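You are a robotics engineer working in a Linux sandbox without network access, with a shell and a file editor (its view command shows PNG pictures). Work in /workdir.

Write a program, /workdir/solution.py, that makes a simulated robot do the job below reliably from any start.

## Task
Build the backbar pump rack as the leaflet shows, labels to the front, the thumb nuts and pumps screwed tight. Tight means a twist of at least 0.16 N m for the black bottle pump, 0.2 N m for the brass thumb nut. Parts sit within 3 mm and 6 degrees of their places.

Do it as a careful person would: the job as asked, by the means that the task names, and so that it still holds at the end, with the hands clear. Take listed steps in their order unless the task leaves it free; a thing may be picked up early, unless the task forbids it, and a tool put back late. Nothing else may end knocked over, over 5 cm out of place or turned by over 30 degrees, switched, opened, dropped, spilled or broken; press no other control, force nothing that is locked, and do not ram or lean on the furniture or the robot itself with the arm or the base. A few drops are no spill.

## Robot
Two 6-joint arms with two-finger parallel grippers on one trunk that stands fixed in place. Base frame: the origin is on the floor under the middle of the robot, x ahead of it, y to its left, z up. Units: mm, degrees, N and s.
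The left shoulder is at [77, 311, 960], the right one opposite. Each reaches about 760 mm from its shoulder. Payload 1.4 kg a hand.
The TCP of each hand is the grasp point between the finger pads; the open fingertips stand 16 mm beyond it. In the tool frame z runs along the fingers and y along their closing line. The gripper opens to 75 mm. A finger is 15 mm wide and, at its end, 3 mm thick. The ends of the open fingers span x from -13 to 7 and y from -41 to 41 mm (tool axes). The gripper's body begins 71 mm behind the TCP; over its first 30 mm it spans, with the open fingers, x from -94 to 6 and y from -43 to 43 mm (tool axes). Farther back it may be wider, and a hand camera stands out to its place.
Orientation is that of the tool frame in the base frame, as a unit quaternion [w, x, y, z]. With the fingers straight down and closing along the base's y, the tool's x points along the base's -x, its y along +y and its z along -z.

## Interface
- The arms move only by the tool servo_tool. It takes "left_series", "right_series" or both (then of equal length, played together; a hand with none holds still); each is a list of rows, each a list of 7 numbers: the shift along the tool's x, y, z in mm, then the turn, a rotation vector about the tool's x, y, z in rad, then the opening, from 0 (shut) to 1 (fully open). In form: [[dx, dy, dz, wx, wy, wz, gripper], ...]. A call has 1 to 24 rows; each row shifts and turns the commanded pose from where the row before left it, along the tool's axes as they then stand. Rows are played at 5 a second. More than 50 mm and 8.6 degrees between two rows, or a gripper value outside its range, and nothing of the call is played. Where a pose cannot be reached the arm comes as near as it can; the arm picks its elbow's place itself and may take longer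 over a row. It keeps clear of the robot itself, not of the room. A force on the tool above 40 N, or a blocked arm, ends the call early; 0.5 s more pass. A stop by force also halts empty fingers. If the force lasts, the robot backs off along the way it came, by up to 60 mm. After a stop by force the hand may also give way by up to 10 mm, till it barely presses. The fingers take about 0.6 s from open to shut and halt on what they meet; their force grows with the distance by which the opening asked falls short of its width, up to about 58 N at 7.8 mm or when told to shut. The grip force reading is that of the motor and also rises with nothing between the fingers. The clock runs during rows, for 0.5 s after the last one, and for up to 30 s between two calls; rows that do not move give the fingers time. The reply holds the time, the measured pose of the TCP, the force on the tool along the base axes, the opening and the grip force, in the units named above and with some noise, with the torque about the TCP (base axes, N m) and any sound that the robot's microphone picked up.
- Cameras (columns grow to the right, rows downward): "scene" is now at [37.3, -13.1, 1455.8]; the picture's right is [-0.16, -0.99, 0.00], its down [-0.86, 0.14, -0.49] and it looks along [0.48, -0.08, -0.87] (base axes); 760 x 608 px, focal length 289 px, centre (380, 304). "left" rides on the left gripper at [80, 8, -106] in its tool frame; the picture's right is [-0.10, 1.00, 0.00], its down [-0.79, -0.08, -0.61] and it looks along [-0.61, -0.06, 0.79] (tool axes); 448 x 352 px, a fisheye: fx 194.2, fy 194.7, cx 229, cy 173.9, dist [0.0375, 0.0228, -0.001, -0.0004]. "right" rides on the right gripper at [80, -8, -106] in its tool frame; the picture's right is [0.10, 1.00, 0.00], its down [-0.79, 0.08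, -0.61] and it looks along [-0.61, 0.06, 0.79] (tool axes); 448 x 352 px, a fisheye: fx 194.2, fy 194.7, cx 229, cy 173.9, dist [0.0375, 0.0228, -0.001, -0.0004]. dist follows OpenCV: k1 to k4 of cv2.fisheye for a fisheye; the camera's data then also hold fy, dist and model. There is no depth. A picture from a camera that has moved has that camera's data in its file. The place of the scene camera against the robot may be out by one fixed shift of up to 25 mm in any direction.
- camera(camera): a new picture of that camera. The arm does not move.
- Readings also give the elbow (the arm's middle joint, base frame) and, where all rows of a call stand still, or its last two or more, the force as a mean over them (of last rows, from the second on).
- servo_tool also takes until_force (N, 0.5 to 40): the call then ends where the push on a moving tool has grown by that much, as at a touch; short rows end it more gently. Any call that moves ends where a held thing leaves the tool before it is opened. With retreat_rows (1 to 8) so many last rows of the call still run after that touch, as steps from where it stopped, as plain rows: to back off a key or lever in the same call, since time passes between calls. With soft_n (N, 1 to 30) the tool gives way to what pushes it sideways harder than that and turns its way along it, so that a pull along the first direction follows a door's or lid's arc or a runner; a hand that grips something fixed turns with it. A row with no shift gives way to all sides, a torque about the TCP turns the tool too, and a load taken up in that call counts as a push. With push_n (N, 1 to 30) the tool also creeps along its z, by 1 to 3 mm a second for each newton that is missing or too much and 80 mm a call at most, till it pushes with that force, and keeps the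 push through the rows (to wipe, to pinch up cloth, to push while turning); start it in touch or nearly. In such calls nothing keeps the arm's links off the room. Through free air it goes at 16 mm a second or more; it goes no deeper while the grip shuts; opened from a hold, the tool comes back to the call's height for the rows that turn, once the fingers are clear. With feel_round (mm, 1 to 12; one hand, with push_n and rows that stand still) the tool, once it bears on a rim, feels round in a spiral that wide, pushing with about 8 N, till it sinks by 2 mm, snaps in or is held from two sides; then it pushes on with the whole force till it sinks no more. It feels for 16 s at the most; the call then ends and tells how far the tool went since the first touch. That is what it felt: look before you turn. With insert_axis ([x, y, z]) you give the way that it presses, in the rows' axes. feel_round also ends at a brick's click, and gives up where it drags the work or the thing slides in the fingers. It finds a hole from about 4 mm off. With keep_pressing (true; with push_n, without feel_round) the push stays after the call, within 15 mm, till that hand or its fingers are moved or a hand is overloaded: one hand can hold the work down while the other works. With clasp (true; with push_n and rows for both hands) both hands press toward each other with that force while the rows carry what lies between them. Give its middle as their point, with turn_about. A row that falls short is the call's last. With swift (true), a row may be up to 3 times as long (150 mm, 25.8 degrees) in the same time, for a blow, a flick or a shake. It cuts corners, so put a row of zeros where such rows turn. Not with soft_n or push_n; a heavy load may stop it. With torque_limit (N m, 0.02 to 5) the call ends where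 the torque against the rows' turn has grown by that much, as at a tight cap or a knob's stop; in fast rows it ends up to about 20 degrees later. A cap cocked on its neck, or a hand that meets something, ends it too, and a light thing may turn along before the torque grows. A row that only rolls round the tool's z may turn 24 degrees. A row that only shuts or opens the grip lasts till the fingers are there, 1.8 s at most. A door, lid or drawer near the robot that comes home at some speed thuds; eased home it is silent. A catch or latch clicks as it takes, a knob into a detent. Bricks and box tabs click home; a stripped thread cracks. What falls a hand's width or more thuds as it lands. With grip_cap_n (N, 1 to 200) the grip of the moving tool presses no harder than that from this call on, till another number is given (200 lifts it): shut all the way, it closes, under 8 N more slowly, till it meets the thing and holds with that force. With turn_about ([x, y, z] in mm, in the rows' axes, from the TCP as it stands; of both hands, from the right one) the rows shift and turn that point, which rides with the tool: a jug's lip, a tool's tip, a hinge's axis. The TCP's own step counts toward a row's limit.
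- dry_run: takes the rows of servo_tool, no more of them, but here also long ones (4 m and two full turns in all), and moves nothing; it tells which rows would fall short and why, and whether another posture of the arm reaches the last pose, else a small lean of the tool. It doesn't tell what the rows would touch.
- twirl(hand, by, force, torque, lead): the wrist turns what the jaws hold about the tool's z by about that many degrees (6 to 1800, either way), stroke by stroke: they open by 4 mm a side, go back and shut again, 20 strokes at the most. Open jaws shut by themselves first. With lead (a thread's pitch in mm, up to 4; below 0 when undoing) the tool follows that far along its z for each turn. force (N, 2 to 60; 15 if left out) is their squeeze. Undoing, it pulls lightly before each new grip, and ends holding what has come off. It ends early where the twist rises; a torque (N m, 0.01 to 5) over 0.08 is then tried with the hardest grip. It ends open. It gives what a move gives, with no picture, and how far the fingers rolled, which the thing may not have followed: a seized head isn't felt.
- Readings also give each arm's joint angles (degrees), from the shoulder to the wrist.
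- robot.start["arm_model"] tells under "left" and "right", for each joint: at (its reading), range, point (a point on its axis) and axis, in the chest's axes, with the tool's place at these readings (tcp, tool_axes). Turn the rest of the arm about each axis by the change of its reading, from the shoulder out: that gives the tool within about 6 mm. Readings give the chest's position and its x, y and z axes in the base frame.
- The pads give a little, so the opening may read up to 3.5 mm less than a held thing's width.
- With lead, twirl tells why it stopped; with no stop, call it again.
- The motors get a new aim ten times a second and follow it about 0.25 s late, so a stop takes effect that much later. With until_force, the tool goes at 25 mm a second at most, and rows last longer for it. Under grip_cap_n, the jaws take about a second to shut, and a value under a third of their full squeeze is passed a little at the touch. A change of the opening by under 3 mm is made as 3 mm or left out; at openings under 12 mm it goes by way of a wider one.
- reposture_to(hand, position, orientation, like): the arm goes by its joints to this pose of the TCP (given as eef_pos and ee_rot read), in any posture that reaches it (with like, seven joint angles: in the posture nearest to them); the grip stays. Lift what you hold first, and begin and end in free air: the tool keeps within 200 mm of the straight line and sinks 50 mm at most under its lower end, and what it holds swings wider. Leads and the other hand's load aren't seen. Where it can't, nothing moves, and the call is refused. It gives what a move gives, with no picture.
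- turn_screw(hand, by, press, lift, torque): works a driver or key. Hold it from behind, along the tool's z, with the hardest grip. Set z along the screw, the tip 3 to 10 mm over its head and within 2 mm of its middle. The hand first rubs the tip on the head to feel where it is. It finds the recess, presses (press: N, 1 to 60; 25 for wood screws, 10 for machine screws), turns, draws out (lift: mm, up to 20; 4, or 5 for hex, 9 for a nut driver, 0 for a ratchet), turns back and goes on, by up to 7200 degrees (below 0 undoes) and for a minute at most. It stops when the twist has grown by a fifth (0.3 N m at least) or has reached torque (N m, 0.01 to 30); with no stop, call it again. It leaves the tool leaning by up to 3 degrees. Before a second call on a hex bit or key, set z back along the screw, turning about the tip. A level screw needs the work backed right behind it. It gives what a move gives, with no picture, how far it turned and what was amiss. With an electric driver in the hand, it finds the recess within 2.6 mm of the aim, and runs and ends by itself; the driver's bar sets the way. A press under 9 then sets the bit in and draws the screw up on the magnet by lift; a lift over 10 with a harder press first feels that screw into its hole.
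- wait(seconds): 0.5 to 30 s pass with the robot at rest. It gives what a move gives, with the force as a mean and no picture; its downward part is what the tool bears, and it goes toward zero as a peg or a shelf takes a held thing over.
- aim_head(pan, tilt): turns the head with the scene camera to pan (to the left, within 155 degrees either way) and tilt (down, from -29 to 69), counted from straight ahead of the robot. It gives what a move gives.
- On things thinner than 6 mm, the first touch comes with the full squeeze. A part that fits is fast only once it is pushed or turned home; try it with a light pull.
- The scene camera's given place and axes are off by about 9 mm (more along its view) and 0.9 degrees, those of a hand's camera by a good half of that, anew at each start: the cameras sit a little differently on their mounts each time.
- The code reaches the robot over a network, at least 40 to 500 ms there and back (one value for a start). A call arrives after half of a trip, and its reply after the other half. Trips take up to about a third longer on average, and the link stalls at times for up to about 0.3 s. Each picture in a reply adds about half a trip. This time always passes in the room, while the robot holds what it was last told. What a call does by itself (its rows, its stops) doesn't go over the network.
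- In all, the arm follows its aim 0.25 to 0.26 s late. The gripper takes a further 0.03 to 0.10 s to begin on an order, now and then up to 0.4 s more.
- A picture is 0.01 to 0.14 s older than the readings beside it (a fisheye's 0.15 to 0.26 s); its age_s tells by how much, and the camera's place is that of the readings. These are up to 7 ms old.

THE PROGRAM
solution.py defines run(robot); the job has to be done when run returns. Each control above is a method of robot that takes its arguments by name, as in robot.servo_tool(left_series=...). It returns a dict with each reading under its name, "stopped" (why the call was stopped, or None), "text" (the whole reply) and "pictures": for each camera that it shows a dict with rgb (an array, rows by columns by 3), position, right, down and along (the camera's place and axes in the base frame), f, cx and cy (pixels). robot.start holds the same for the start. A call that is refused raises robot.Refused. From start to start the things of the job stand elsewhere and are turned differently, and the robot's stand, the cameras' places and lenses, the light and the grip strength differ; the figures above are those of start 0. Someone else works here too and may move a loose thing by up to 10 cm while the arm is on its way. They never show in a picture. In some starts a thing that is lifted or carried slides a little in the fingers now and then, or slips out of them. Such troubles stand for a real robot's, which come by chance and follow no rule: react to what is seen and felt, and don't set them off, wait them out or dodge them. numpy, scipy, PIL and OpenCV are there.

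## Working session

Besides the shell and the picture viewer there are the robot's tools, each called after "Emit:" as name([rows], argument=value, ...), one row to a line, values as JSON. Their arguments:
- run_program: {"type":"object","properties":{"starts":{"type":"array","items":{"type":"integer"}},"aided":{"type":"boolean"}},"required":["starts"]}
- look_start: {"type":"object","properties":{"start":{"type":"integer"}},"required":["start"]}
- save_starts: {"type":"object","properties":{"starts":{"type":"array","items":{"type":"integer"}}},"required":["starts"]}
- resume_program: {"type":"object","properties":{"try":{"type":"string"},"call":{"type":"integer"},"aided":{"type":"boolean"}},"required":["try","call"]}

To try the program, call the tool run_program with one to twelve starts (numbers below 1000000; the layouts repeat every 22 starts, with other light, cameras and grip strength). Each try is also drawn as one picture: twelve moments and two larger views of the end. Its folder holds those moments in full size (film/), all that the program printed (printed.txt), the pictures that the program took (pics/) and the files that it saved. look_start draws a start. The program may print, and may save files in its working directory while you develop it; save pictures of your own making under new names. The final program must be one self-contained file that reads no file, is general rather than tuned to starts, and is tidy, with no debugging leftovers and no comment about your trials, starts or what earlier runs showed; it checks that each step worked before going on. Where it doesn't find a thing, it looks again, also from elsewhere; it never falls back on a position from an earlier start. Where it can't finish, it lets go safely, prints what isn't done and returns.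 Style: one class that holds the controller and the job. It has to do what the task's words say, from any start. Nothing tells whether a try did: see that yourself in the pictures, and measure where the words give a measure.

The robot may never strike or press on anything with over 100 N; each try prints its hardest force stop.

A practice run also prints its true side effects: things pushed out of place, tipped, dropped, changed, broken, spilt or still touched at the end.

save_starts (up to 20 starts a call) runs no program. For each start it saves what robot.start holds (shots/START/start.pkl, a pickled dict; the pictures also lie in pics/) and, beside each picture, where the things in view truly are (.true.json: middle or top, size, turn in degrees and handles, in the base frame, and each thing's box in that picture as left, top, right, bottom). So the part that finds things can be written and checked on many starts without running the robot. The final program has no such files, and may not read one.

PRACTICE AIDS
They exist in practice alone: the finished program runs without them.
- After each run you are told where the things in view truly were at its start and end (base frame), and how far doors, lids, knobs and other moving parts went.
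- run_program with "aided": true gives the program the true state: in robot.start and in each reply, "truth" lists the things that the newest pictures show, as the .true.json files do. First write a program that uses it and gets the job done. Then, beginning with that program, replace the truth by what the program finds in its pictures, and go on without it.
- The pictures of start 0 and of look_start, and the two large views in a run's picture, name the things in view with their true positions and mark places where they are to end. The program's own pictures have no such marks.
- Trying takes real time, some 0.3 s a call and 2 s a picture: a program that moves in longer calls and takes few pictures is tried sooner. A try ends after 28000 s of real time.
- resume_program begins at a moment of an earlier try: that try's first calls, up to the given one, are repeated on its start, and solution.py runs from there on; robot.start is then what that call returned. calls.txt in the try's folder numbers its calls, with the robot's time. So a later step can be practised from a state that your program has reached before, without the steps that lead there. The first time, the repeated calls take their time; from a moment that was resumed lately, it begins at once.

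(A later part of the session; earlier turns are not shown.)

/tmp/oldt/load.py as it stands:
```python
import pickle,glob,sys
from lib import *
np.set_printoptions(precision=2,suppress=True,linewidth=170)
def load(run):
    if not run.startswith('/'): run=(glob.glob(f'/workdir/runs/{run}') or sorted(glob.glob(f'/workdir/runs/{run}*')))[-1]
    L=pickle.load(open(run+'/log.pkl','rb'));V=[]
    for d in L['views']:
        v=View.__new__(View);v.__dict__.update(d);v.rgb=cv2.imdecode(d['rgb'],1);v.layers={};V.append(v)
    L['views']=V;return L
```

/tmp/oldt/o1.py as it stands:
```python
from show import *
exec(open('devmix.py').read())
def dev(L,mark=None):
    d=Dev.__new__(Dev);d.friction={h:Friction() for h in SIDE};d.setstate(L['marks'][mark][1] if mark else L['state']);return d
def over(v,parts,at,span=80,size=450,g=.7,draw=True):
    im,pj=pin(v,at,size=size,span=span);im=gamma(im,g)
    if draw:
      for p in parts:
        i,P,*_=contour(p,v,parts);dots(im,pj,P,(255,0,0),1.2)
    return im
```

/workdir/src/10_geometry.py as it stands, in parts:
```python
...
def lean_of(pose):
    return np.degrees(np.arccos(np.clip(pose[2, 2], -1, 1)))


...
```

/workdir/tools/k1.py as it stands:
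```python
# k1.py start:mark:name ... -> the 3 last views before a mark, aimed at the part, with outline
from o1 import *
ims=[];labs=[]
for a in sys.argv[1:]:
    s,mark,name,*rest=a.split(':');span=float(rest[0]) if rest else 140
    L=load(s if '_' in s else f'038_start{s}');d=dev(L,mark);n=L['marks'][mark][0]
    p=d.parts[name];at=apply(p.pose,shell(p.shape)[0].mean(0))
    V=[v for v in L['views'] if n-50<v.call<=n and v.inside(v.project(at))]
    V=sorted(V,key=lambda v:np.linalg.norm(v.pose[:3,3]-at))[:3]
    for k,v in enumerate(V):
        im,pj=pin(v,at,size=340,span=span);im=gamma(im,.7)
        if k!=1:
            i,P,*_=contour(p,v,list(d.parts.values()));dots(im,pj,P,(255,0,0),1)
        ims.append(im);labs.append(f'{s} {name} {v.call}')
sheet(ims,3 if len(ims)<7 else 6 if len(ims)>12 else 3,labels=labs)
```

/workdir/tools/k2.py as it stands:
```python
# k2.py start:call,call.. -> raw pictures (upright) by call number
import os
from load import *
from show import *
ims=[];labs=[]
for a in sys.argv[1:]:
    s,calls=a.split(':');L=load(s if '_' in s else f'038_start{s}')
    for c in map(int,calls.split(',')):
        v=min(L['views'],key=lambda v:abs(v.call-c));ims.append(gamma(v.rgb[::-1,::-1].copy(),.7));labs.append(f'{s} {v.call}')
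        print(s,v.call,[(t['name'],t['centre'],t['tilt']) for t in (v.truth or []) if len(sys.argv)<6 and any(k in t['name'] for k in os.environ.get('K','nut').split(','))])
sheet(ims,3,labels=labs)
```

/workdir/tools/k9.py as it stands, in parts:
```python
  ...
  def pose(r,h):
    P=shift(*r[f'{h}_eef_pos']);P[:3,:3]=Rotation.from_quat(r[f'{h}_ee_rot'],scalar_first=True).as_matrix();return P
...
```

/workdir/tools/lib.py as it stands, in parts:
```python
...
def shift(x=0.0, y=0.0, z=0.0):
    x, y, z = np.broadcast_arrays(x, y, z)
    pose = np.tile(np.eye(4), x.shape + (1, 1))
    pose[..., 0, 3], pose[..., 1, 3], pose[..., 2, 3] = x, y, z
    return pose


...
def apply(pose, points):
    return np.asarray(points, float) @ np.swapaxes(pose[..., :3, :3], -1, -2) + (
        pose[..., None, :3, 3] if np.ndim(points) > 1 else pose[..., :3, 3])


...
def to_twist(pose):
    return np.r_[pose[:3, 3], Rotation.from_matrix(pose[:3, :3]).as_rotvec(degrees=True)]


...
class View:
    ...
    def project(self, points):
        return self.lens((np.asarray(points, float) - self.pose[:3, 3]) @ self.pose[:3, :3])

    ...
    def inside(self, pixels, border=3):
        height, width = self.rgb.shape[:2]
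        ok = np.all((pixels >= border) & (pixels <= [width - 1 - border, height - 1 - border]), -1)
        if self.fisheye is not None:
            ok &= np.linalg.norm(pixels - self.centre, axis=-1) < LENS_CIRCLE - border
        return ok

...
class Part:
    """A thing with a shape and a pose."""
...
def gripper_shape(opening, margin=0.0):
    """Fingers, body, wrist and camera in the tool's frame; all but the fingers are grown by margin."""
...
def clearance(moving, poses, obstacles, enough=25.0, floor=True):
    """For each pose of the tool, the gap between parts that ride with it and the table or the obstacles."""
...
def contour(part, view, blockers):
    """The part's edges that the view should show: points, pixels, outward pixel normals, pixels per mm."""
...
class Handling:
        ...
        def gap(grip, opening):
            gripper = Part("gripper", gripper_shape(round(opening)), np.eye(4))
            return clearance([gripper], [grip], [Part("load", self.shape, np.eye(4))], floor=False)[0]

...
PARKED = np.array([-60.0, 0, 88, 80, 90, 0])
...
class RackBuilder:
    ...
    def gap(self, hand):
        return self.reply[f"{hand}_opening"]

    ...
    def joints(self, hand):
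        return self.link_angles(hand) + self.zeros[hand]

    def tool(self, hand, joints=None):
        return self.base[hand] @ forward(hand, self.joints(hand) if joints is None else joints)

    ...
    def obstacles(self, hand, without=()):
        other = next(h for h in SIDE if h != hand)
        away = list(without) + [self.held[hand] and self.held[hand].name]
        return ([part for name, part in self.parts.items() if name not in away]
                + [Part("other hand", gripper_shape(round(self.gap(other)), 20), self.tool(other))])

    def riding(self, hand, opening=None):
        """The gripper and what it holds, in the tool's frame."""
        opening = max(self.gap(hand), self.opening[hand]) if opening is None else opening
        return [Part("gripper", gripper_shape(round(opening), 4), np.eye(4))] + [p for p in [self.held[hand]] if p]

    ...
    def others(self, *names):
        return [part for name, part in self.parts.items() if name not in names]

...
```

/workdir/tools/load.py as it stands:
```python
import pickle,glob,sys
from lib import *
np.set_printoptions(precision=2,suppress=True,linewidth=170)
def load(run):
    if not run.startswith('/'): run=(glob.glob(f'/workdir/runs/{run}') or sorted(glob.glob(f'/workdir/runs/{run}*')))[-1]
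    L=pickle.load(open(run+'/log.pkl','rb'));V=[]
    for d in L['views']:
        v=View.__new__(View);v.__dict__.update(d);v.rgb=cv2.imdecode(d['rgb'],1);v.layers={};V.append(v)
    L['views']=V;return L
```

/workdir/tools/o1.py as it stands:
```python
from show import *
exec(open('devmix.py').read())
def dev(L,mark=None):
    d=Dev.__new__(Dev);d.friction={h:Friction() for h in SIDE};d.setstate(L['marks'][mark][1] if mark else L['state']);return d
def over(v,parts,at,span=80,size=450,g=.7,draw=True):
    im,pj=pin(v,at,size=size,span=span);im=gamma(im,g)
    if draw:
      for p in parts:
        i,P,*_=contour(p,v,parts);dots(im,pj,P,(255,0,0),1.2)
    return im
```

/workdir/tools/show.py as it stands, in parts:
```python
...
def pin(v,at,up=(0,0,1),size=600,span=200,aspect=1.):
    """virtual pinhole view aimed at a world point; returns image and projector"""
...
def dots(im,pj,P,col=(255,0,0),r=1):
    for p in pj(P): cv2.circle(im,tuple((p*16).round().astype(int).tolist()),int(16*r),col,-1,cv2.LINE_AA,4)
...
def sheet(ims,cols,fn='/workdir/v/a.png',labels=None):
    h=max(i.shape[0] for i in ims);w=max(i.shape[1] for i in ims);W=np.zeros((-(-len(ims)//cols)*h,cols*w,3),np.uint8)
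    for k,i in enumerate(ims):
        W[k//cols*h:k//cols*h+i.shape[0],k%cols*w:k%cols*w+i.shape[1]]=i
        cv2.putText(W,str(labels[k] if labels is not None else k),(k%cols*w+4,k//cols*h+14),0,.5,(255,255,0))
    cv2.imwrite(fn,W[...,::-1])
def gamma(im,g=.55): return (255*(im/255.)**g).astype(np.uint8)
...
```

```bash
cd /workdir && f(){ awk -v a=$2 -v b=$3 '$1+0>=a && $1+0<=b || ($1=="[call" && $2>=a && $2<=b)' runs/038_start$1/log.txt | grep -v " match " | cut -c1-175; echo; }; f 5 341 375; f 16 470 483;  f 1 176 186; f 1 268 278; f 1 612 624
```

```text
341 740 identified green bottle 0.63 0.57 [-67.06 172.51  27.6  -89.63 -52.99 -87.93]
341 740 relay -3.32 [-179.47  314.68   23.2    69.28  -69.28   69.28]
341 740 plan green bottle left [ 3.74  8.04 52.29 57.57] -118.27 120.0 46.4
346 771   settle 0 12.1 [ 4.51 -4.44  0.   -0.76 -1.78  0.57] [ 0.    0.    0.   -1.54 -0.62  0.  ]
347 773   settle 1 10.25 [-0.05 -0.29  0.    0.67 -0.55  0.54] [ 0.  0.  0.  0. -0.  0.]
347 773   settle 0 10.25 [ -3.51   1.91 -10.25   1.35   0.56   0.54] [ 0.    1.27  0.    0.   -0.12  0.  ]
348 775   settle 1 1.76 [-0.51 -0.3  -1.76  0.91 -0.35  0.5 ] [-0.15  0.    0.    0.   -0.77  0.  ]
349 777   settle 2 0.82 [-0.22 -1.99 -0.82  1.25 -0.7   0.17] [ 0.13  0.    0.    0.   -0.35 -0.75]
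350 779   settle 3 0.2 [ 0.08 -1.27 -0.2   1.45 -1.06  0.47] [ 0.  0.  0.  0.  0. -0.]
351 780 closed 47.9 43.3
353 782 in hand green bottle 0.61 48.85 [ 0.37 -0.26 -1.36  0.25  1.21  1.18] [0.22 0.26 0.78 0.53 0.61 0.33] 47.9
353 782 TROUBLE no free way for the left hand
358 802 in hand green bottle 0.11 10.01 [ 0.2  -0.11 -0.08  0.06  0.6  -0.25] [0.34 0.34 1.38 0.57 1.95 0.55] 47.2
358 802 in hand green bottle 0.45 44.44 [ 2.8  -0.44 -6.43  1.29 12.98 -0.8 ] [0.15 0.37 0.58 1.21 0.47 0.5 ] 47.2
358 802   settle 0 14.17 [  6.86   4.96   0.   -11.    -1.5    2.08] [-4.17  6.76 -5.1   4.31 -9.36 -4.77]
359 804   settle 1 8.52 [ 0.73 -2.84  0.   -1.18  0.5  -1.26] [0.49 0.   0.   0.   0.   0.  ]
360 806   settle 2 8.52 [ 0.38 -0.88  0.   -1.18  0.51 -0.91] [ 0.    0.    0.    0.   -0.45 -0.47]
361 808   settle 3 9.32 [-0.07  0.56  0.   -0.86  1.08 -0.33] [0. 0. 0. 0. 0. 0.]
362 810 lowered [15.54 -3.44 -1.4   0.06 -0.18  0.07] [-0.25  0.82 -0.5   0.85 -1.03 -0.64]
363 812 lowered [11.24 -2.77  0.82  0.46  0.63  0.24] [-0.28  1.53  0.16 -0.81 -0.15 -0.72]
364 813 lowered [ 9.95 -2.34  2.09  0.41  1.16  0.33] [ 0.06  1.63  0.36 -1.61  1.61 -0.18]
365 816 lowered [ 8.42 -1.54  4.91  0.59  2.05  0.05] [-0.23 -0.79  0.52 -2.01  0.92  0.85]
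366 818 lowered [ 8.58 -0.98  5.69  0.83  2.07 -0.12] [ 0.39  1.42  0.52 -2.29  2.27  0.68]
367 820 lowered [ 7.74 -1.37  7.09  0.48  2.39  0.1 ] [-0.25 -0.99  0.88 -2.43  1.18  1.11]
368 822 lowered [ 7.86 -1.64  8.5   0.88  2.35  0.22] [-0.26 -0.5   0.21 -1.86  1.38  0.65]
369 824   settle 0 13.16 [ 3.05  1.91  0.    0.82 -2.12 -0.03] [ 0.    0.    0.   -0.89  0.    0.  ]
370 826   settle 1 11.63 [-1.2  -0.47  0.    0.09 -0.82 -0.04] [0.   0.   0.   0.31 0.   0.  ]
371 828   settle 2 11.93 [-0.86 -0.26  0.    0.17 -1.02 -0.1 ] [ 0.  0.  0.  0.  0. -0.]
372 829 lowered [19.82 -4.68 -2.5   0.07 -0.28  0.36] [-0.19  1.19 -0.65  0.33 -1.01 -0.6 ]
373 831 lowered [11.6  -2.34 -0.49  0.31  0.38  0.18] [-0.15  1.1   0.07 -0.25 -0.51 -0.53]
374 833 lowered [10.24 -1.81  1.39  0.47  1.1   0.16] [ 0.06  1.65  0.38 -1.58  1.4  -0.37]
375 835 lowered [ 8.63 -1.12  6.15  0.46  1.99  0.14] [-0.4  -0.59  0.14 -1.61  0.91  0.74]

470 940 in hand purple tag 0.89 16.07 [ 0.02 -0.15 -1.33 -0.01  0.35 -0.92] [0.4  0.34 0.69 0.54 1.95 0.9 ] 4.4
471 941   settle 0 11.23 [ 7.   -0.49  0.   -0.43 -2.04 -0.07] [ 0.    0.    0.   -1.83  0.12  0.  ]
472 943   settle 1 11.45 [ 0.41 -0.5   0.   -0.37 -0.41 -0.18] [ 0.  0.  0.  0. -0. -0.]
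473 943 in hand purple tag 0.69 12.46 [ 0.02 -0.13 -1.12 -0.    0.26 -0.81] [0.4  0.34 0.69 0.55 1.95 0.91] 4.4
473 943   settle 0 10.44 [ 1.51  0.49  0.   -0.37 -0.26 -0.31] [ 0.    0.    0.    0.    0.21 -0.92]
474 945   settle 1 9.36 [ 0.17  0.04  0.   -0.52  0.66  0.1 ] [0. 0. 0. 0. 0. 0.]
475 947 touched 0 [-0.4  0. ] 0.23 [-0.46 -1.06 -0.98] [ 0.06  1.44  0.38 -0.71  0.09 -0.17]
476 949 wiggled [ 1.69 -0.26 -1.87]
477 951 lowered [-1.71 -2.39  1.61 -0.86  0.14  0.04] [ 0.23  0.67 -0.41 -0.82  1.47  0.03]
478 952 lowered [-0.49 -2.67 -0.1  -0.42 -0.13  0.  ] [ 0.21  1.09 -0.06 -1.29  0.99 -0.38]
478 952 entered 0 [  2.66  -0.5  -12.  ]
482 956 print 0.0
482 956 plan pan right [ 1.05  3.25 52.32 52.32] -0.3 35.0 2.5
482 956 TROUBLE no free way for the left hand
483 959 TROUBLE no free way for the left hand

183 383   settle 0 12.83 [ 4.99 -5.56  0.   -1.57 -1.8  -0.1 ] [ 0.    0.    0.   -1.94 -0.32  0.  ]
184 385   settle 1 15.28 [-1.22  0.91  0.   -0.08 -0.47  0.04] [0. 0. 0. 0. 0. 0.]
184 385   settle 0 15.28 [ -6.37   5.56 -15.28   1.4    1.26   0.07] [0.   2.19 0.   0.42 0.   0.  ]
185 387   settle 1 0.77 [ 0.17 -0.43 -0.77 -0.21 -0.82  0.02] [0. 0. 0. 0. 0. 0.]
186 391 closed 0.0 45.6
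186 391 TROUBLE the fingers missed the purple tag

270 570 identified purple tag 0.74 0.47 [-125.92 -333.15    2.33   45.35  -81.79   46.87]
270 570 plan purple tag right [-6.13  8.21 16.53 21.89] -120.89 50.0 50.0
275 584   settle 0 12.29 [ 8.73 -7.61  0.   -2.47 -2.16  0.  ] [ 0.31  0.    0.   -2.91  0.    0.47]
276 586   settle 1 9.33 [ 0.72 -0.22  0.    0.17  0.21 -0.1 ] [0. 0. 0. 0. 0. 0.]
276 586   settle 0 9.33 [-4.34  5.71 -9.33  1.83  1.69 -0.06] [0.   2.23 0.   0.   0.   0.91]
277 588   settle 1 0.7 [ 0.25  0.03 -0.7  -0.13 -0.27  0.53] [0. 0. 0. 0. 0. 0.]
278 592 closed 0.0 23.8
278 592 TROUBLE the fingers missed the purple tag

612 1286 identified pump 3 0.58 0.71 [-118.4   213.41   15.9   -27.03  -94.45   71.82]
612 1286 relay 1.58 [-87.17 282.94 102.91  -0.    -0.   -59.85]
612 1286 plan pump 3 left [-2.12  5.91 23.04 23.83] 33.9 40.0 32.0
624 1317 TROUBLE something holds the left arm up
```

```bash
cd /workdir && f(){ awk -v a=$2 -v b=$3 '$1+0>=a && $1+0<=b || ($1=="[call" && $2>=a && $2<=b)' runs/038_start$1/log.txt | grep -v " match " | grep -v "settle"| cut -c1-175; echo; }; f 7 359 380; f 7 433 447; f 14 491 520 | head -14; cd tools; python3 - <<'EOF'
from o1 import *
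L=load('038_start1')
for n,name,kw,r in L['calls']:
    if 618<=n<=625: print(n,name,{k:(len(v) if 'series' in k else v) for k,v in kw.items()},r.get('left_eef_pos'),r.get('left_joint angles'),r.get('left_ft_force'),r.get('left_elbow'))
for x in L['drives']:
    if 618<=x[0]<=624: print(x[0],x[2],x[3],x[8][-1])
EOF
rm -f ../v/a.png; K=pump OMP_NUM_THREADS=1 python3 k2.py 7:375,445,378 5:353,358,346
```

```text
359 683 identified pump 3 0.58 0.63 [ -94.16   68.88   16.61  -46.06 -119.53  117.67]
359 683 relay -14.9 [-177.38  327.51   16.    -87.75  -23.51  -23.51]
359 683 plan pump 3 left [-8.97  5.19 35.91 35.91] -112.63 80.0 4.6
373 727 closed 3.4 57.5
375 728 in hand pump 3 0.0 0.0 [ 0. -0.  0.  0. -0. -0.] [0.4 0.4 2.  0.6 2.5 1.5] 3.4
375 728 in hand pump 3 0.0 0.0 [ 0. -0.  0.  0. -0. -0.] [ 2.   0.6  6.   2.  10.   3. ] 3.4
375 728 TROUBLE the pump 3 is not in the fingers as it was
379 742 in hand pump 3 0.0 0.0 [-0.  0. -0. -0.  0. -0.] [0.4 0.4 2.  0.6 2.5 1.5] 3.4
379 742 in hand pump 3 0.0 0.0 [-0.  0. -0. -0.  0. -0.] [ 2.   0.6  6.   2.  10.   3. ] 3.4

433 842 identified pump 3 0.69 0.87 [-155.14  192.7    15.64  -92.61   -8.2   -51.75]
433 842 relay -10.41 [-177.38  327.51   16.    -87.75  -23.51  -23.51]
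433 842 plan pump 3 left [ 2.78 10.   40.47 40.53] 58.33 70.0 4.6
443 875 closed 3.6 59.0
445 876 in hand pump 3 0.0 0.0 [-0.  0. -0. -0.  0. -0.] [0.4 0.4 2.  0.6 2.5 1.5] 3.6
445 876 in hand pump 3 0.0 0.0 [-0.  0. -0. -0.  0. -0.] [ 2.   0.6  6.   2.  10.   3. ] 3.6
445 876 TROUBLE the pump 3 is not in the fingers as it was

491 1023 identified purple tag 0.77 0.38 [-140.66  213.68    1.17  109.16   26.12 -112.15]
491 1023 relay -12.09 [-186.5   285.54    2.3    69.28   69.28  -69.28]
491 1023 plan purple tag left [-6.78  1.82 63.46 68.01] -61.6 90.0 36.0
505 1066 closed 35.0 24.1
507 1068 in hand purple tag 0.71 29.95 [-0.11 -0.36 -0.53 -0.07 -0.06 -0.88] [0.36 0.29 0.45 0.57 0.78 0.68] 35.0
509 1073 in hand purple tag 0.78 32.88 [-0.15 -0.26 -0.59 -0.02  0.11 -0.95] [0.36 0.3  0.45 0.57 0.71 0.66] 35.0
513 1081 lowered [-20.03   4.16  -0.1   -0.17   0.07   0.7 ] [ 0.13  2.4  -0.38 -1.63 -0.62 -0.36]
514 1083 lowered [-19.46   3.96  -1.94   0.11   0.63   0.85] [-0.15  2.13 -0.67 -0.87 -0.28  0.96]
515 1085 lowered [-19.36   3.74  -1.77  -0.01   0.57   0.83] [-0.35  2.16 -0.63 -1.07 -0.32  0.65]
518 1090 lowered [-21.65   9.83   0.78   0.08   0.04   1.38] [-0.12  1.52  0.49 -0.24 -0.82  0.23]
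519 1092 lowered [-21.45  10.06   0.79   0.08   0.04   1.49] [-0.21  2.09  0.59 -0.78 -0.81  0.4 ]
520 1094 lowered [-21.06   9.09  -0.34   0.04   0.38   1.23] [-0.12  1.94 -0.39 -0.52 -0.15  0.78]

618 camera {'camera': 'left'} None None None None
619 servo_tool {'left_series': 20} [313.6, 156.0, 796.4] [46.7, 13.5, 0.0, 143.6, 7.0, 134.0, 69.8] [0.9, -0.3, 1.8] [116.1, 241.2, 1217.0]
620 servo_tool {'left_series': 2} [313.5, 156.0, 796.4] [46.7, 13.5, 0.0, 143.6, 7.0, 134.0, 69.8] [0.3, 0.4, 1.6] [116.1, 241.2, 1217.0]
621 servo_tool {'left_series': 2} [313.4, 156.1, 796.3] [46.7, 13.5, 0.0, 143.6, 7.0, 134.0, 69.8] [-0.2, -0.2, 0.8] [116.1, 241.2, 1217.0]
622 servo_tool {'left_series': 2} [313.4, 156.1, 796.3] [46.7, 13.5, 0.0, 143.6, 7.0, 134.0, 69.8] [0.5, -0.6, 1.9] [116.1, 241.2, 1217.0]
623 reposture_to {'hand': 'right', 'position': [194.29362235575812, -533.9028032599814, 1054.1960304088632], 'orientation': [0.10554088011133561, 0.5250668210366185, 0.8434881376889887, -0.04115480105390082]} [313.3, 156.1, 796.2] [46.7, 13.5, 0.0, 143.6, 7.0, 134.0, 69.8] [0.2, 1.6, 1.6] [116.1, 241.2, 1217.0]
624 reposture_to {'hand': 'left', 'position': [314.4229591674908, 155.17524576052026, 797.4206363782249], 'orientation': [0.38411647594233317, -0.2355911582596812, 0.8887314373987304, 0.08430759893800381]} [313.4, 156.7, 796.4] [46.6, 13.5, 0.0, 143.6, 7.0, 134.0, 69.7] [-0.2, 1.7, -0.5] [116.1, 241.2, 1217.0]
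625 servo_tool {'left_series': 24} [306.6, 439.2, 1017.3] [-24.1, -2.5, 0.0, 98.3, 68.8, 104.4, 20.3] [-3.4, -2.1, -3.4] [68.0, 303.0, 1224.1]
622 [ 46.71  13.51 143.61   6.99 133.99  69.83] [ 1.82  1.35  1.7  -3.98  2.9  -1.24] [ 48.31  14.4  145.04   6.15 137.05  73.44]
7 375 [('black bottle pump', [496.0, 156.0, 769.0], 94), ('black bottle pump', [554.0, 348.0, 816.0], 0), ('black bottle pump', [629.0, 348.0, 816.0], 0), ('steel pump rack', [574.0, 65.0, 801.0], 0)]
7 445 [('black bottle pump', [404.0, 237.0, 765.0], 89), ('black bottle pump', [554.0, 348.0, 816.0], 0), ('black bottle pump', [629.0, 348.0, 816.0], 0), ('steel pump rack', [574.0, 65.0, 801.0], 0)]
7 379 [('black bottle pump', [399.0, 238.0, 777.0], 91), ('black bottle pump', [554.0, 348.0, 816.0], 0), ('black bottle pump', [629.0, 348.0, 816.0], 0), ('steel pump rack', [574.0, 65.0, 801.0], 0)]
5 353 [('black bottle pump', [479.0, 248.0, 816.0], 0), ('black bottle pump', [556.0, 251.0, 817.0], 4), ('black bottle pump', [629.0, 248.0, 816.0], 0), ('steel pump rack', [574.0, -35.0, 801.0], 0)]
5 358 [('black bottle pump', [479.0, 248.0, 816.0], 0), ('black bottle pump', [555.0, 250.0, 816.0], 0), ('black bottle pump', [629.0, 248.0, 816.0], 0)]
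5 346 [('black bottle pump', [479.0, 248.0, 816.0], 0), ('black bottle pump', [555.0, 250.0, 817.0], 1), ('black bottle pump', [629.0, 248.0, 816.0], 0), ('steel pump rack', [574.0, -35.0, 801.0], 0)]
```

View /workdir/v/a.png

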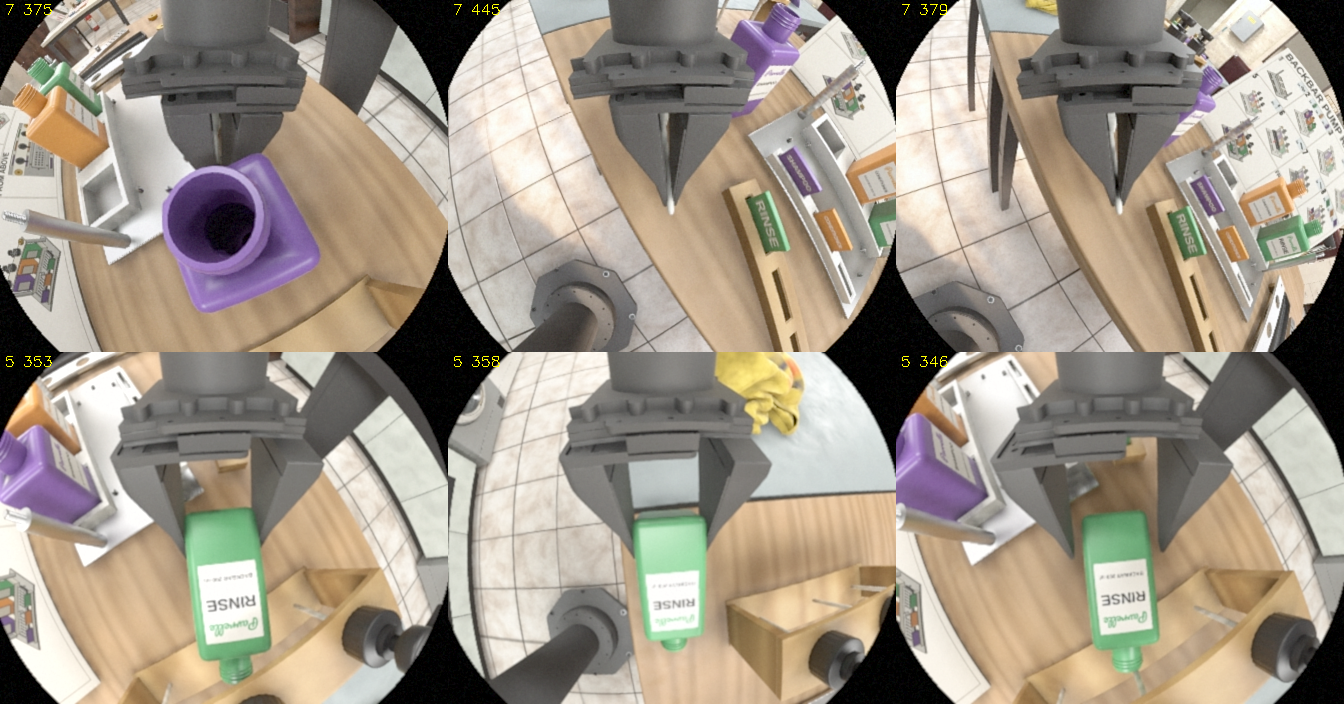

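```bash
cd /workdir && sed -n '619,622p' runs/038_start1/calls.txt | cut -c1-260; sed -n '512,515p' runs/038_start14/calls.txt | cut -c1-260; grep -n "JOINT_MIN\|JOINT_MAX" src/10_geometry.py; sed -n '/^def solve_arm/,/^def /p' src/10_geometry.py; cd tools; python3 - <<'EOF'
from o1 import *
L=load('038_start14')
for n,name,kw,r in L['calls']:
    if 509<=n<=515: print(n,name,r.get('left_eef_pos'),r.get('left_joint angles'),r.get('left_ft_force'))
d=dev(L,'trouble 3 1');print(d.zeros['left'])
for x in L['drives']:
    if 510<=x[0]<=515: print(x[0],x[2],x[3],x[8][-1],d.tool('left',x[9])[:3,3],lean_of(d.tool('left',x[9])), clearance([Part('g',gripper_shape(36,1),np.eye(4))],[d.tool('left',x[9])],d.others('purple tag')))
EOF
```

```text
619 1312.0 s servo_tool
620 1313.1 s servo_tool
621 1314.2 s servo_tool
622 1315.3 s servo_tool
512 1079.0 s servo_tool
513 1080.8 s servo_tool
514 1083.0 s servo_tool
515 1085.2 s servo_tool
104:JOINT_MIN = np.array([-148.0, -88, 2, -88, 2, -118])
105:JOINT_MAX = np.array([66.0, 118, 175, 88, 178, 118])  # the first keeps the arm off the robot's chest
160:    in_range = np.minimum(joints - JOINT_MIN, JOINT_MAX - joints).min(-1)
def solve_arm(hand, pose):
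    """Joint angles for tool poses, and what is to spare of reach and joint ranges."""
    side, fore = SIDE[hand], np.hypot(*FOREARM)
    wrist = pose[..., :3, 3] - FLANGE[0] * pose[..., :3, 2] + FLANGE[1] * pose[..., :3, 0] - shoulder(hand)
    azimuth = np.degrees(np.arctan2(wrist[..., 1], wrist[..., 0]))
    local = turn(2, -azimuth) @ pose
    pitch = wrap(np.degrees(np.arctan2(-local[..., 2, 2], local[..., 0, 2])) - 90) + 90
    yaw = np.degrees(np.arcsin(np.clip(local[..., 1, 2], -1, 1)))
    out = np.hypot(wrist[..., 0], wrist[..., 1]) - 20 - WRIST * np.cos(np.radians(pitch))
    up = wrist[..., 2] + WRIST * np.sin(np.radians(pitch))
    span = np.hypot(out, up)

    def corner(a, b, c):
        return np.degrees(np.arccos(np.clip((a * a + b * b - c * c) / (2 * a * b), -1, 1)))

    lift = np.degrees(np.arctan2(out, up)) - corner(UPPER_ARM, span, fore)
    elbow = 180 - corner(UPPER_ARM, fore, span) + np.degrees(np.arctan2(FOREARM[1], FOREARM[0]))
    rest = turn(2, -yaw) @ turn(1, -pitch) @ local
    roll = -side * np.degrees(np.arctan2(rest[..., 2, 1], rest[..., 1, 1]))
    joints = np.stack([-side * azimuth, lift, elbow, pitch - lift - elbow + 90, 90 + side * yaw, roll], -1)
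    in_range = np.minimum(joints - JOINT_MIN, JOINT_MAX - joints).min(-1)
    return joints, np.minimum(UPPER_ARM + fore - span, 2 * in_range)


def jacobian(hand, joints, point):
509 camera None None None
510 servo_tool [348.5, 284.3, 774.4] [3.7, 17.6, 0.0, 136.7, 8.6, 91.7, 2.9] [0.7, -0.2, 1.2]
511 servo_tool [351.1, 283.4, 774.6] [4.0, 17.6, 0.0, 136.6, 8.1, 92.1, 3.0] [0.0, -0.3, -0.9]
512 servo_tool [351.1, 282.3, 775.0] [4.0, 17.6, 0.0, 136.6, 8.1, 91.7, 3.1] [-2.3, -0.4, 0.9]
513 servo_tool [350.4, 282.7, 775.5] [3.9, 18.0, 0.0, 135.7, 9.6, 91.6, 3.1] [-12.3, -0.9, 13.6]
514 servo_tool [350.0, 284.0, 774.8] [4.0, 17.9, 0.0, 136.1, 9.2, 92.2, 2.7] [-6.9, -0.9, 8.3]
515 servo_tool [349.6, 284.2, 774.5] [3.9, 17.9, 0.0, 136.1, 9.2, 92.1, 2.8] [-8.4, -2.0, 11.6]
[ 0.54  0.12 -0.5  -2.54 -0.53  1.16]
510 [  3.65  17.58 136.7    8.58  91.71   2.92] [-0.    0.31  0.31  0.41 -0.16  0.14] [  4.39  17.88 136.23   5.85  90.88   3.95] [-175.12  268.55   38.66] 159.75673871592062 [9.24]
511 [  3.98  17.67 136.6    8.08  92.06   3.04] [-0.22 -0.39  0.05  0.35 -0.31  0.09] [  4.51  17.89 136.48   5.36  91.09   4.03] [-172.99  268.48   38.75] 159.28739163453898 [8.06]
512 [  3.98  17.56 136.62   8.1   91.7    3.12] [ 0.17 -0.19 -0.07  0.3   0.24  0.14] [  4.39  17.97 136.44   5.43  90.93   4.15] [-173.12  267.38   38.74] 159.32351612270054 [8.12]
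513 [  3.86  17.94 135.71   9.63  91.57   3.01] [ 0.13  2.4  -0.38 -1.63 -0.62 -0.36] [  4.35  20.35 135.74   5.56  90.9    4.07] [-173.67  267.42   39.45] 160.22935238369854 [7.57]
514 [  3.98  17.89 136.06   9.15  92.14   2.66] [-0.15  2.13 -0.67 -0.87 -0.28  0.96] [  4.35  20.11 135.8    5.74  90.9    4.07] [-174.    269.05   38.73] 160.07156740342873 [8.01]
515 [  3.91  17.94 136.08   9.17  92.12   2.79] [-0.35  2.16 -0.63 -1.07 -0.32  0.65] [  4.17  20.2  135.87   5.58  90.84   3.89] [-174.18  268.92   38.64] 160.09595496256398 [8.2]
```

```bash
cd /workdir/tools && cat > k7.py <<'EOF'
from o1 import *
L=load('038_start14');d=dev(L,'trouble 3 1');x=[x for x in L['drives'] if x[0]==513][0];T=d.tool('left',x[9])
g=Part('g',gripper_shape(36,1),np.eye(4))
for o in d.others('purple tag'):
    c=clearance([g],[T,shift(z=-20)@T],[o],floor=False)
    if c.min()<25: print(o.name,c,to_twist(o.pose))
v=[v for v in L['views'] if v.call==509][0];print([(t['name'],t['centre'],t['yaw']) for t in v.truth if 'pump' in t['name'] or 'stand' in t['name']])
V=[v for v in L['views'] if 440<v.call<510 and v.inside(v.project(np.array([-100,283,100.])),40)]
V=sorted(V,key=lambda v:np.linalg.norm(v.pose[:3,3]-(-100,283,100)))[:3]
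ims=[]
for v in V:
    im,pj=pin(v,(-110,283,90),size=440,span=260);im=gamma(im,.7);dots(im,pj,apply(T,g.shape.skin),(0,255,255),.8)
    for n in ('stand','pump 1','pump 2'):
        if n in d.parts: dots(im,pj,apply(d.parts[n].pose,d.parts[n].shape.skin),(255,0,0),.8)
    ims.append(im)
sheet(ims,3)
EOF
rm -f ../v/a.png; python3 k7.py
```

```text
stand [7.57 1.23] [-11.85 283.22   0.32  -0.     0.    -0.1 ]
purple bottle [25.   22.13] [-59.39 193.1    0.36   0.14  -0.29  81.69]
[('black bottle pump', [481.0, 121.0, 767.0], 174.0), ('black bottle pump', [504.0, 298.0, 816.0], -90.0), ('black bottle pump', [579.0, 298.0, 816.0], -90.0), ('steel pump rack', [524.0, 15.0, 801.0], -90.0)]
```

View /workdir/v/a.png

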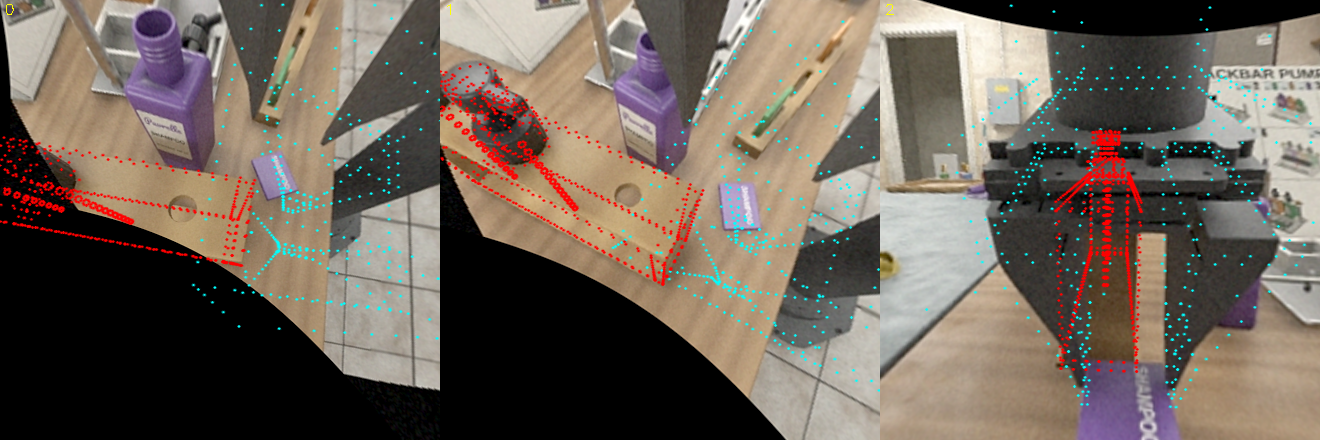

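```bash
cd /workdir/tools && cat > k8.py <<'EOF'
from o1 import *
for s,mark in (('038_start16','trouble 6 0'),('038_start16','trouble 6 2'),('038_start5','trouble 3 1')):
    L=load(s);d=dev(L,mark);h='left';T=d.tool(h);print(s,mark,to_twist(T),lean_of(T),d.joints(h),d.gap(h),d.opening[h])
    for o in d.obstacles(h):
        c=clearance(d.riding(h),[T,shift(z=10)@T,shift(z=30)@T,shift(z=60)@T,T@shift(z=-30)],[o],floor=False)
        if c.min()<15: print('  ',o.name,c,to_twist(o.pose))
    print('  floor',clearance(d.riding(h),[T],[d.parts['deck']]),'park',clearance(d.riding(h),[d.tool(h,PARKED)],d.obstacles(h)))
EOF
python3 k8.py; grep -n "sighting\|identified" ../runs/038_start18/log.txt | head -8; rm -f ../v/a.png; python3 - <<'EOF'
from o1 import *
L=load('038_start18');d=dev(L,'recovered 1 1');print(d.area,d.lost)
at=apply(d.base['left'],(772,85,774));print(at)
V=[v for v in L['views'] if 59<v.call<101 and v.inside(v.project(at))]
V=sorted(V,key=lambda v:np.linalg.norm(v.pose[:3,3]-at))[:3]
sheet([gamma(pin(v,at,size=400,span=450)[0],.7) for v in V],3)
EOF
```

```text
038_start16 trouble 6 0 [-66.63 104.6   62.23  90.97  90.79 -52.54] 120.12637182616344 [  2.12  35.02 115.74  27.18  29.95 -86.28] 17.4 17.0
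   pump 2 [18.82 24.66 14.98 11.47 17.09] [-15.33 283.26 102.64   0.11   0.15   0.81]
   stand [ 13.5    9.98   3.15  -4.59 -10.51] [-11.48 282.98   0.35  -0.     0.     0.04]
   purple tag [ 4.89 10.31 25.   25.   22.9 ] [-65.59  72.58   8.5    0.09   0.13  -0.28]
  floor [25.] park [25.]
038_start16 trouble 6 2 [-77.81 119.72 102.31  89.1   83.9  -58.06] 113.45819086179984 [  -2.6    34.07  110.24   49.67   23.97 -104.56] 17.4 17.4
   pump 2 [19.12 13.87 13.29  1.84  7.71] [-15.33 283.26 102.64   0.11   0.15   0.81]
   stand [ -7.13 -10.73 -15.58   5.75  -1.86] [-11.48 282.98   0.35  -0.     0.     0.04]
  floor [25.] park [25.]
038_start5 trouble 3 1 [ -58.36  189.65   62.96 -137.83  -82.7   -32.79] 152.02294735580062 [ 30.71  60.03  65.14  59.06 117.34 -86.17] 47.9 0.0
   pump 2 [-4.46 -4.6  -4.47 -6.59  9.09] [-15.44 283.46 102.92   0.07   0.04   1.72]
   stand [19.77 12.87 -6.47 -8.28  1.13] [-12.75 283.07  -0.2   -0.     0.    -0.02]
  floor [25.] park [25.]
52:101 199 sighting purple bottle 0.04 [-140.36  267.46  110.78   34.86   96.99   70.32]
53:101 199 sighting purple bottle 0.06 [-46.55 362.47 107.06  93.49 -67.35  71.12]
54:101 199 sighting purple bottle 0.04 [-98.43 226.7  132.47   6.45 139.15  96.44]
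55:101 199 sighting purple bottle 0.06 [-145.35  252.84  120.49  113.23    8.17   83.02]
74:141 281 sighting purple bottle 0.04 [-151.11  270.16  135.37 -116.39   47.3   -64.13]
75:141 281 sighting purple bottle 0.06 [-45.16 337.06  75.3   46.37 -74.93  69.74]
76:141 281 sighting purple bottle 0.05 [248.54  46.76  74.65 -66.01 -67.7   60.91]
77:141 281 sighting purple bottle 0.06 [121.7   96.76  58.14  65.2  -38.37  95.73]
[[-195.41 -449.76]
 [ 115.84  387.25]] {}
[-155.23  540.31   39.3 ]
```

View /workdir/v/a.png

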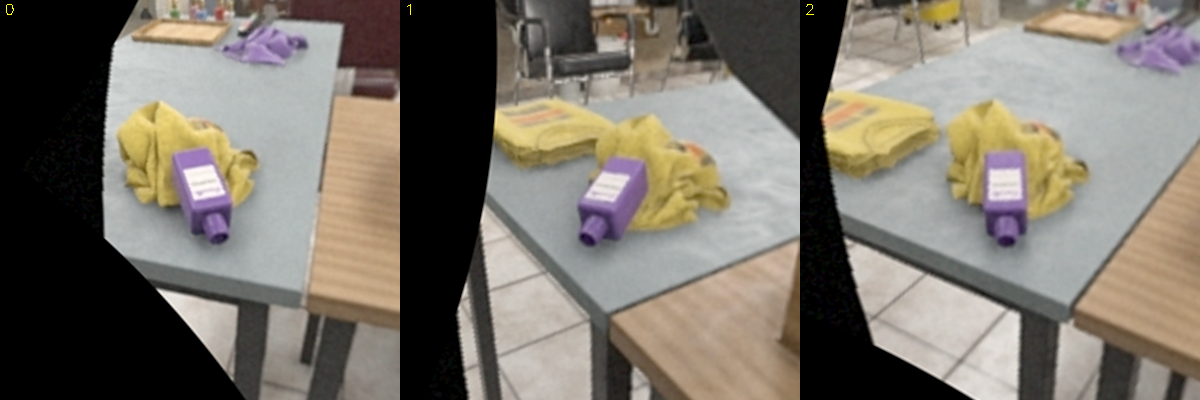

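```bash
cd /workdir && awk '$1+0>=174 && $1+0<=186' runs/038_start1/log.txt | grep -v settle | tail -12| cut -c1-170; grep -n "def upright" -A3 src/10_geometry.py; cd tools; rm -f ../v/a.png; OMP_NUM_THREADS=1 python3 k1.py "1:trouble 3 0:orange tag" 2>/dev/null; python3 - <<'EOF'
from o1 import *
L=load('038_start1');print([(k,v[0]) for k,v in L['marks'].items()][:12])
mk=min(L['marks'],key=lambda k:abs(L['marks'][k][0]-186));d=dev(L,mk);p=d.parts['purple tag'];at=apply(p.pose,(0,0,18));print(mk,to_twist(p.pose))
V=[v for v in L['views'] if 168<v.call<186][-4:];ims=[]
for v in V:
    im,pj=pin(v,at,size=340,span=120);im=gamma(im,.7);i,P,*_=contour(p,v,list(d.parts.values()));dots(im,pj,P,(255,0,0),1);ims.append(im)
sheet(ims,4,labels=[v.call for v in V])
EOF
```

```text
174 357 identified purple tag 0.57 0.45 [-76.67  93.68   0.45  -1.61 -47.27  -0.83]
174 357 relay 4.61 [-154.02  369.21    0.      0.      0.    120.  ]
174 357 plan purple tag left [ 5.94  9.47 44.56 47.5 ] -0.8 20.0 50.0
176 370 match purple tag 1 [0.75] 40.7 [ 0.11  1.7  -0.19 -0.38 -0.   -0.35] [0.45 0.49 0.73]
176 370 match purple tag 1 [0.75] 40.68 [-0.    0.04 -0.04 -0.01 -0.   -0.01] [0.38 0.44 0.49]
178 373 match purple tag 1 [0.44] 23.37 [ 0.02 -0.59 -0.01  0.3  -0.01  0.28] [0.27 0.51 0.49]
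178 373 match purple tag 2 [0.6] 64.2 [ 0.02  0.31  0.03 -0.09 -0.01 -0.09] [0.32 0.42 0.46]
180 378 match purple tag 1 [0.43] 21.69 [ 0.09 -3.36 -0.36  0.98 -0.03  0.9 ] [0.32 0.52 0.49]
180 378 match purple tag 3 [0.51] 80.22 [-0.1   3.07  0.06 -0.6   0.01 -0.55] [0.27 0.34 0.41]
183 383 match purple tag 3 [0.37] 47.44 [-0.12 -0.11 -0.12  0.03 -0.01  0.02] [0.3  0.39 0.36]
186 391 closed 0.0 45.6
186 391 TROUBLE the fingers missed the purple tag
85:def upright(pose):
86-    return pose[..., 2, 2] > 0.9
87-
88-
[('surveyed', 43), ('step 2', 43), ('step 1', 76), ('step 11', 110), ('trouble 3 0', 127), ('recovered 3 1', 174), ('trouble 3 1', 186), ('recovered 3 2', 235), ('trouble 3 2', 278), ('recovered 3 3', 326), ('trouble 3 3', 341), ('recovered 3 4', 389)]
trouble 3 1 [-76.25  94.71   1.75  -1.48 -47.31  -0.54]
```

View /workdir/v/a.png

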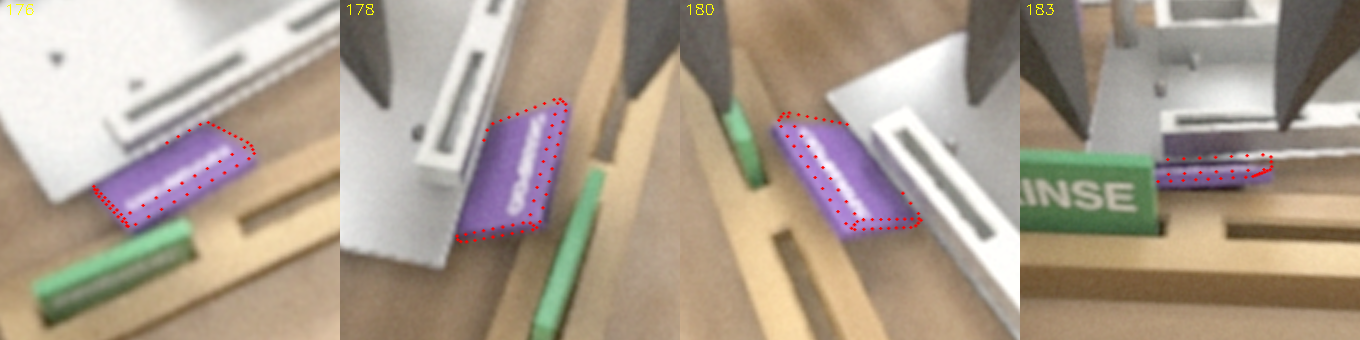

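```bash
cd /workdir
cp -r src old/pre_039; cat tools/cover.py; cat tools/mock.py | head -80
```

```text
"""cover.py KINDS N [seed] [move]: planner coverage for randomly fallen parts (move: with the mock's arms)"""
import sys;A=sys.argv[1:];sys.argv=['',0,'plan,TROUBLE,relay' if len(A)>3 else '']
exec(open('mock.py').read())
import collections,time
MOVE=len(A)>3
STEPS={'bottle':(0,1,2),'keeper':(3,),'nut':(4,5),'pump':(6,7,8),'pan':(9,),'grate':(10,),'tag':(11,12,13)}
class P(M):
    def take(s,plan):
        s.hops.append('%s%d'%(plan.hand[0],round(plan.worth)))
        if MOVE: return super().take(plan)
        h=s.held[plan.hand]=s.parts.pop(plan.name)
    def set_down(s,hand,pose):
        s.hops[-1]+='>%d'%lean_of(pose)
        if MOVE: return super().set_down(hand,pose)
        h=s.held[hand];h.pose=pose;s.parts[h.name]=h;s.held[hand]=None
    def inspect(s,*a): return super().inspect(*a) if MOVE else True
lib.fit=lambda loose,parts,views,*a,**k:(np.full(len(parts),.8),np.full(len(parts),50),np.zeros(6))
S=assembly_steps()
for kind in A[0].split(','):
  ok=0
  for i in range(int(A[1])):
    seed=i+int(A[2]);rng=np.random.default_rng(seed);R=Fake(rng);d=R.d=P(R);d.L=int(rng.integers(22));d.survey();d.hops=[];k=rng.choice(STEPS[kind])
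    for names,host,seats in S[:k]:
        n=next(n for n in names if n not in d.built);p=d.parts[n];p.host,p.seat,p.to_go,p.how=host,seats[0],0,HANDLING[kind_of(n)];p.pose=d.place_of(p);d.built.append(n)
    names,host,seats=S[k];names=[n for n in names if n not in d.built];part=d.parts[names[0]];how=HANDLING[kind]
    a,b=part.pose[:3,3],(d.parts[host].pose@seats[0])[:3,3]
    rests=how.rests[[1,1,5]] if kind=='nut' else how.rests[len(how.rests)>1:]
    if kind=='tag': rests=[how.rests[1]]*4+[shift(z=2.3)@turn(1,-90)@shift(z=-18),np.eye(4)]
    rest=rests[rng.integers(len(rests))]
    for _ in range(3000):
        at=a+(b-a)*rng.random()+rng.normal(size=3)*{'tag':15}.get(kind,45)
        pose=flat_pose(*at[:2],rng.choice([0,BASE_TOP]),rng.normal()*15 if kind=='tag' else rng.uniform(0,360))@rest
        on=abs(at[0])<55 and abs(at[1])<135
        if on!=(apply(pose,part.shape.skin)[:,2].min()>3): continue
        if np.all((at[:2]>d.area[0])&(at[:2]<d.area[1])) and clearance([Part('l',part.shape,np.eye(4))],[shift(z=1)@pose],d.others(part.name),floor=False)[0]>.3: break
    else: print('no pose');continue
    part.pose=pose;t=time.time()
    try:
        h=d.fetch(names,host,seats)
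        if MOVE: d.place(h,seats[0])
        r='ok';ok+=1
    except Trouble as e:
        r='FAIL';p=d.parts.get(names[0]);rel=how.relay
        if p:
          for h in SIDE:
            rows=np.flatnonzero(rel.from_above(p.pose));T=p.pose@rel.grips[rows];sp=d.reach(h,T)[1];G=[Part('g',gripper_shape(round(w),2),np.eye(4)) for w in rel.openings[rows]]
            fl=np.array([apply(t,g.shape.skin)[:,2].min() for t,g in zip(T,G)]);c=np.flatnonzero((sp>2)&(fl>.5));blk=collections.Counter()
            for j in c:
                b=[o.name for o in d.others(p.name) if np.linalg.norm(o.pose[:2,3]-p.pose[:2,3])<420 and clearance([G[j]],T[[j]],[o],floor=False)[0]<.5];blk['+'.join(b) or 'free']+=1
            r+=f' | {h[0]} r={np.linalg.norm((apply(d.base[h],shoulder(h))-p.pose[:3,3])[:2]):.0f} best {sp[fl>.5].max():.0f} {dict(blk.most_common(3))} free {blk["free"]}'
        else: r+=str(e)
    print(kind,seed,'L',d.L,'k',k,at[:2].round(),'lean %d'%lean_of(pose),'axis',pose[:2,2].round(1),d.hops,r,'%.0fs'%(time.time()-t),flush=True)
  print('==',kind,ok,'of',A[1])
"""offline smoke test: ideal arms with a friction band, vision stubbed, random faults"""
from p1 import *
import lib,traceback
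START=pickle.load(open('/workdir/shots/0/start.pkl','rb'))
class Fake:
    class Refused(Exception): pass
    def __init__(s,rng):
        s.start=START;s.rng=rng;s.t=0;s.n=0
        s.q={h:np.delete(START[f'{h}_joint angles'],2).astype(float) for h in SIDE};s.aim={h:forward(h,s.q[h]) for h in SIDE};s.gap=dict.fromkeys(SIDE,75.);s.stuck=False
    def reply(s,stopped=None):
        r=dict(text='',stopped=stopped,time_s=s.t);s.n+=1
        for h in SIDE:
            P=forward(h,s.q[h]);r.update({f'{h}_eef_pos':P[:3,3],f'{h}_ee_rot':Rotation.from_matrix(P[:3,:3]).as_quat(scalar_first=True),f'{h}_opening':s.gap[h],f'{h}_joint angles':np.insert(s.q[h],2,0),f'{h}_finger_force':0,f'{h}_ft_force':np.zeros(3),f'{h}_wrist_torque':np.zeros(3)})
        return r
    def camera(s,camera): s.t+=.4;return dict(pictures=START['pictures'])
    def reposture_to(s,hand,position,orientation):
        P=shift(*position);P[:3,:3]=Rotation.from_quat(orientation,scalar_first=True).as_matrix();s.aim[hand]=P;s.t+=1;return s.reply()
    def servo_tool(s,**k):
        h='left' if 'left_series' in k else 'right';rows=k[h+'_series'];assert 0<len(rows)<=24;d=s.d
        fn=[f.name for f in traceback.extract_stack()];s.t+=.2*len(rows)+.7
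        for r in rows:
            assert np.linalg.norm(r[:3])<=50*(3 if k.get('swift') else 1) and 0<=r[6]<=1
            s.aim[h]=s.aim[h]@from_twist(np.r_[r[:3],np.degrees(r[3:6])]);c=solve_arm(h,s.aim[h])[0]
            hold='take_thread' in fn and fn[-6]=='move_part' and s.n%5
            if not hold: s.q[h]=np.clip(s.q[h],c-FRICTION[1],c-FRICTION[0])
            if r[6]>0: s.gap[h]=75*r[6]
            elif not d.held[h]: s.gap[h]=(d.tried[-1].width or HANDLING[kind_of(d.built[-1])].widths[0]) if s.rng.random()>FAULT else 0
        if 'torque_limit' in k and d.parts[d.built[-1]].to_go<20: return s.reply('stopped by torque')
        if d.held[h] and s.rng.random()<FAULT/10: s.gap[h]=0;return s.reply('held thing left the tool')
        return s.reply()
FAULT=float(sys.argv[1])
class M(RackBuilder):
    def say(s,*w):
        if w[0] in VERB: print(s.robot.n,round(s.robot.t),*[np.round(x,1) if isinstance(x,(float,np.ndarray)) else x for x in w],flush=True)
    def tru(s,n): return ''
    def survey(s):
        d,F=layout(s.L);s.base=d.base;s.parts=d.parts;s.mark_area()
        for h in SIDE: s.swing(h,PARKED);s.resync(h)
    def identify(s,name,views): return s.robot.rng.random()>FAULT
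    def sightings(s,name,views,near): yield s.__dict__.get('old',{}).get(name,near)
    def take(s,plan): s.__dict__.setdefault('old',{})[plan.name]=s.parts[plan.name].pose;super().take(plan)
    def find(s,name,*a,**k):
        if s.robot.rng.random()<.3: raise Trouble('nf')
    def build(s,*a): super().build(*a);print('built',s.built[-1],round(s.robot.t),s.robot.n,flush=True)
lib.print_shown=lambda *a:0
VERB=sys.argv[2].split(',')
for L in map(int,sys.argv[3:]):
    rng=np.random.default_rng(L)
    def fit(loose,parts,views,*a,**k):
        x=0.1 if rng.random()<FAULT else .8;return np.full(len(parts),x),np.full(len(parts),50),np.zeros(6)
    lib.fit=fit
    R=Fake(rng);d=R.d=M(R);d.L=L;d.run()
```

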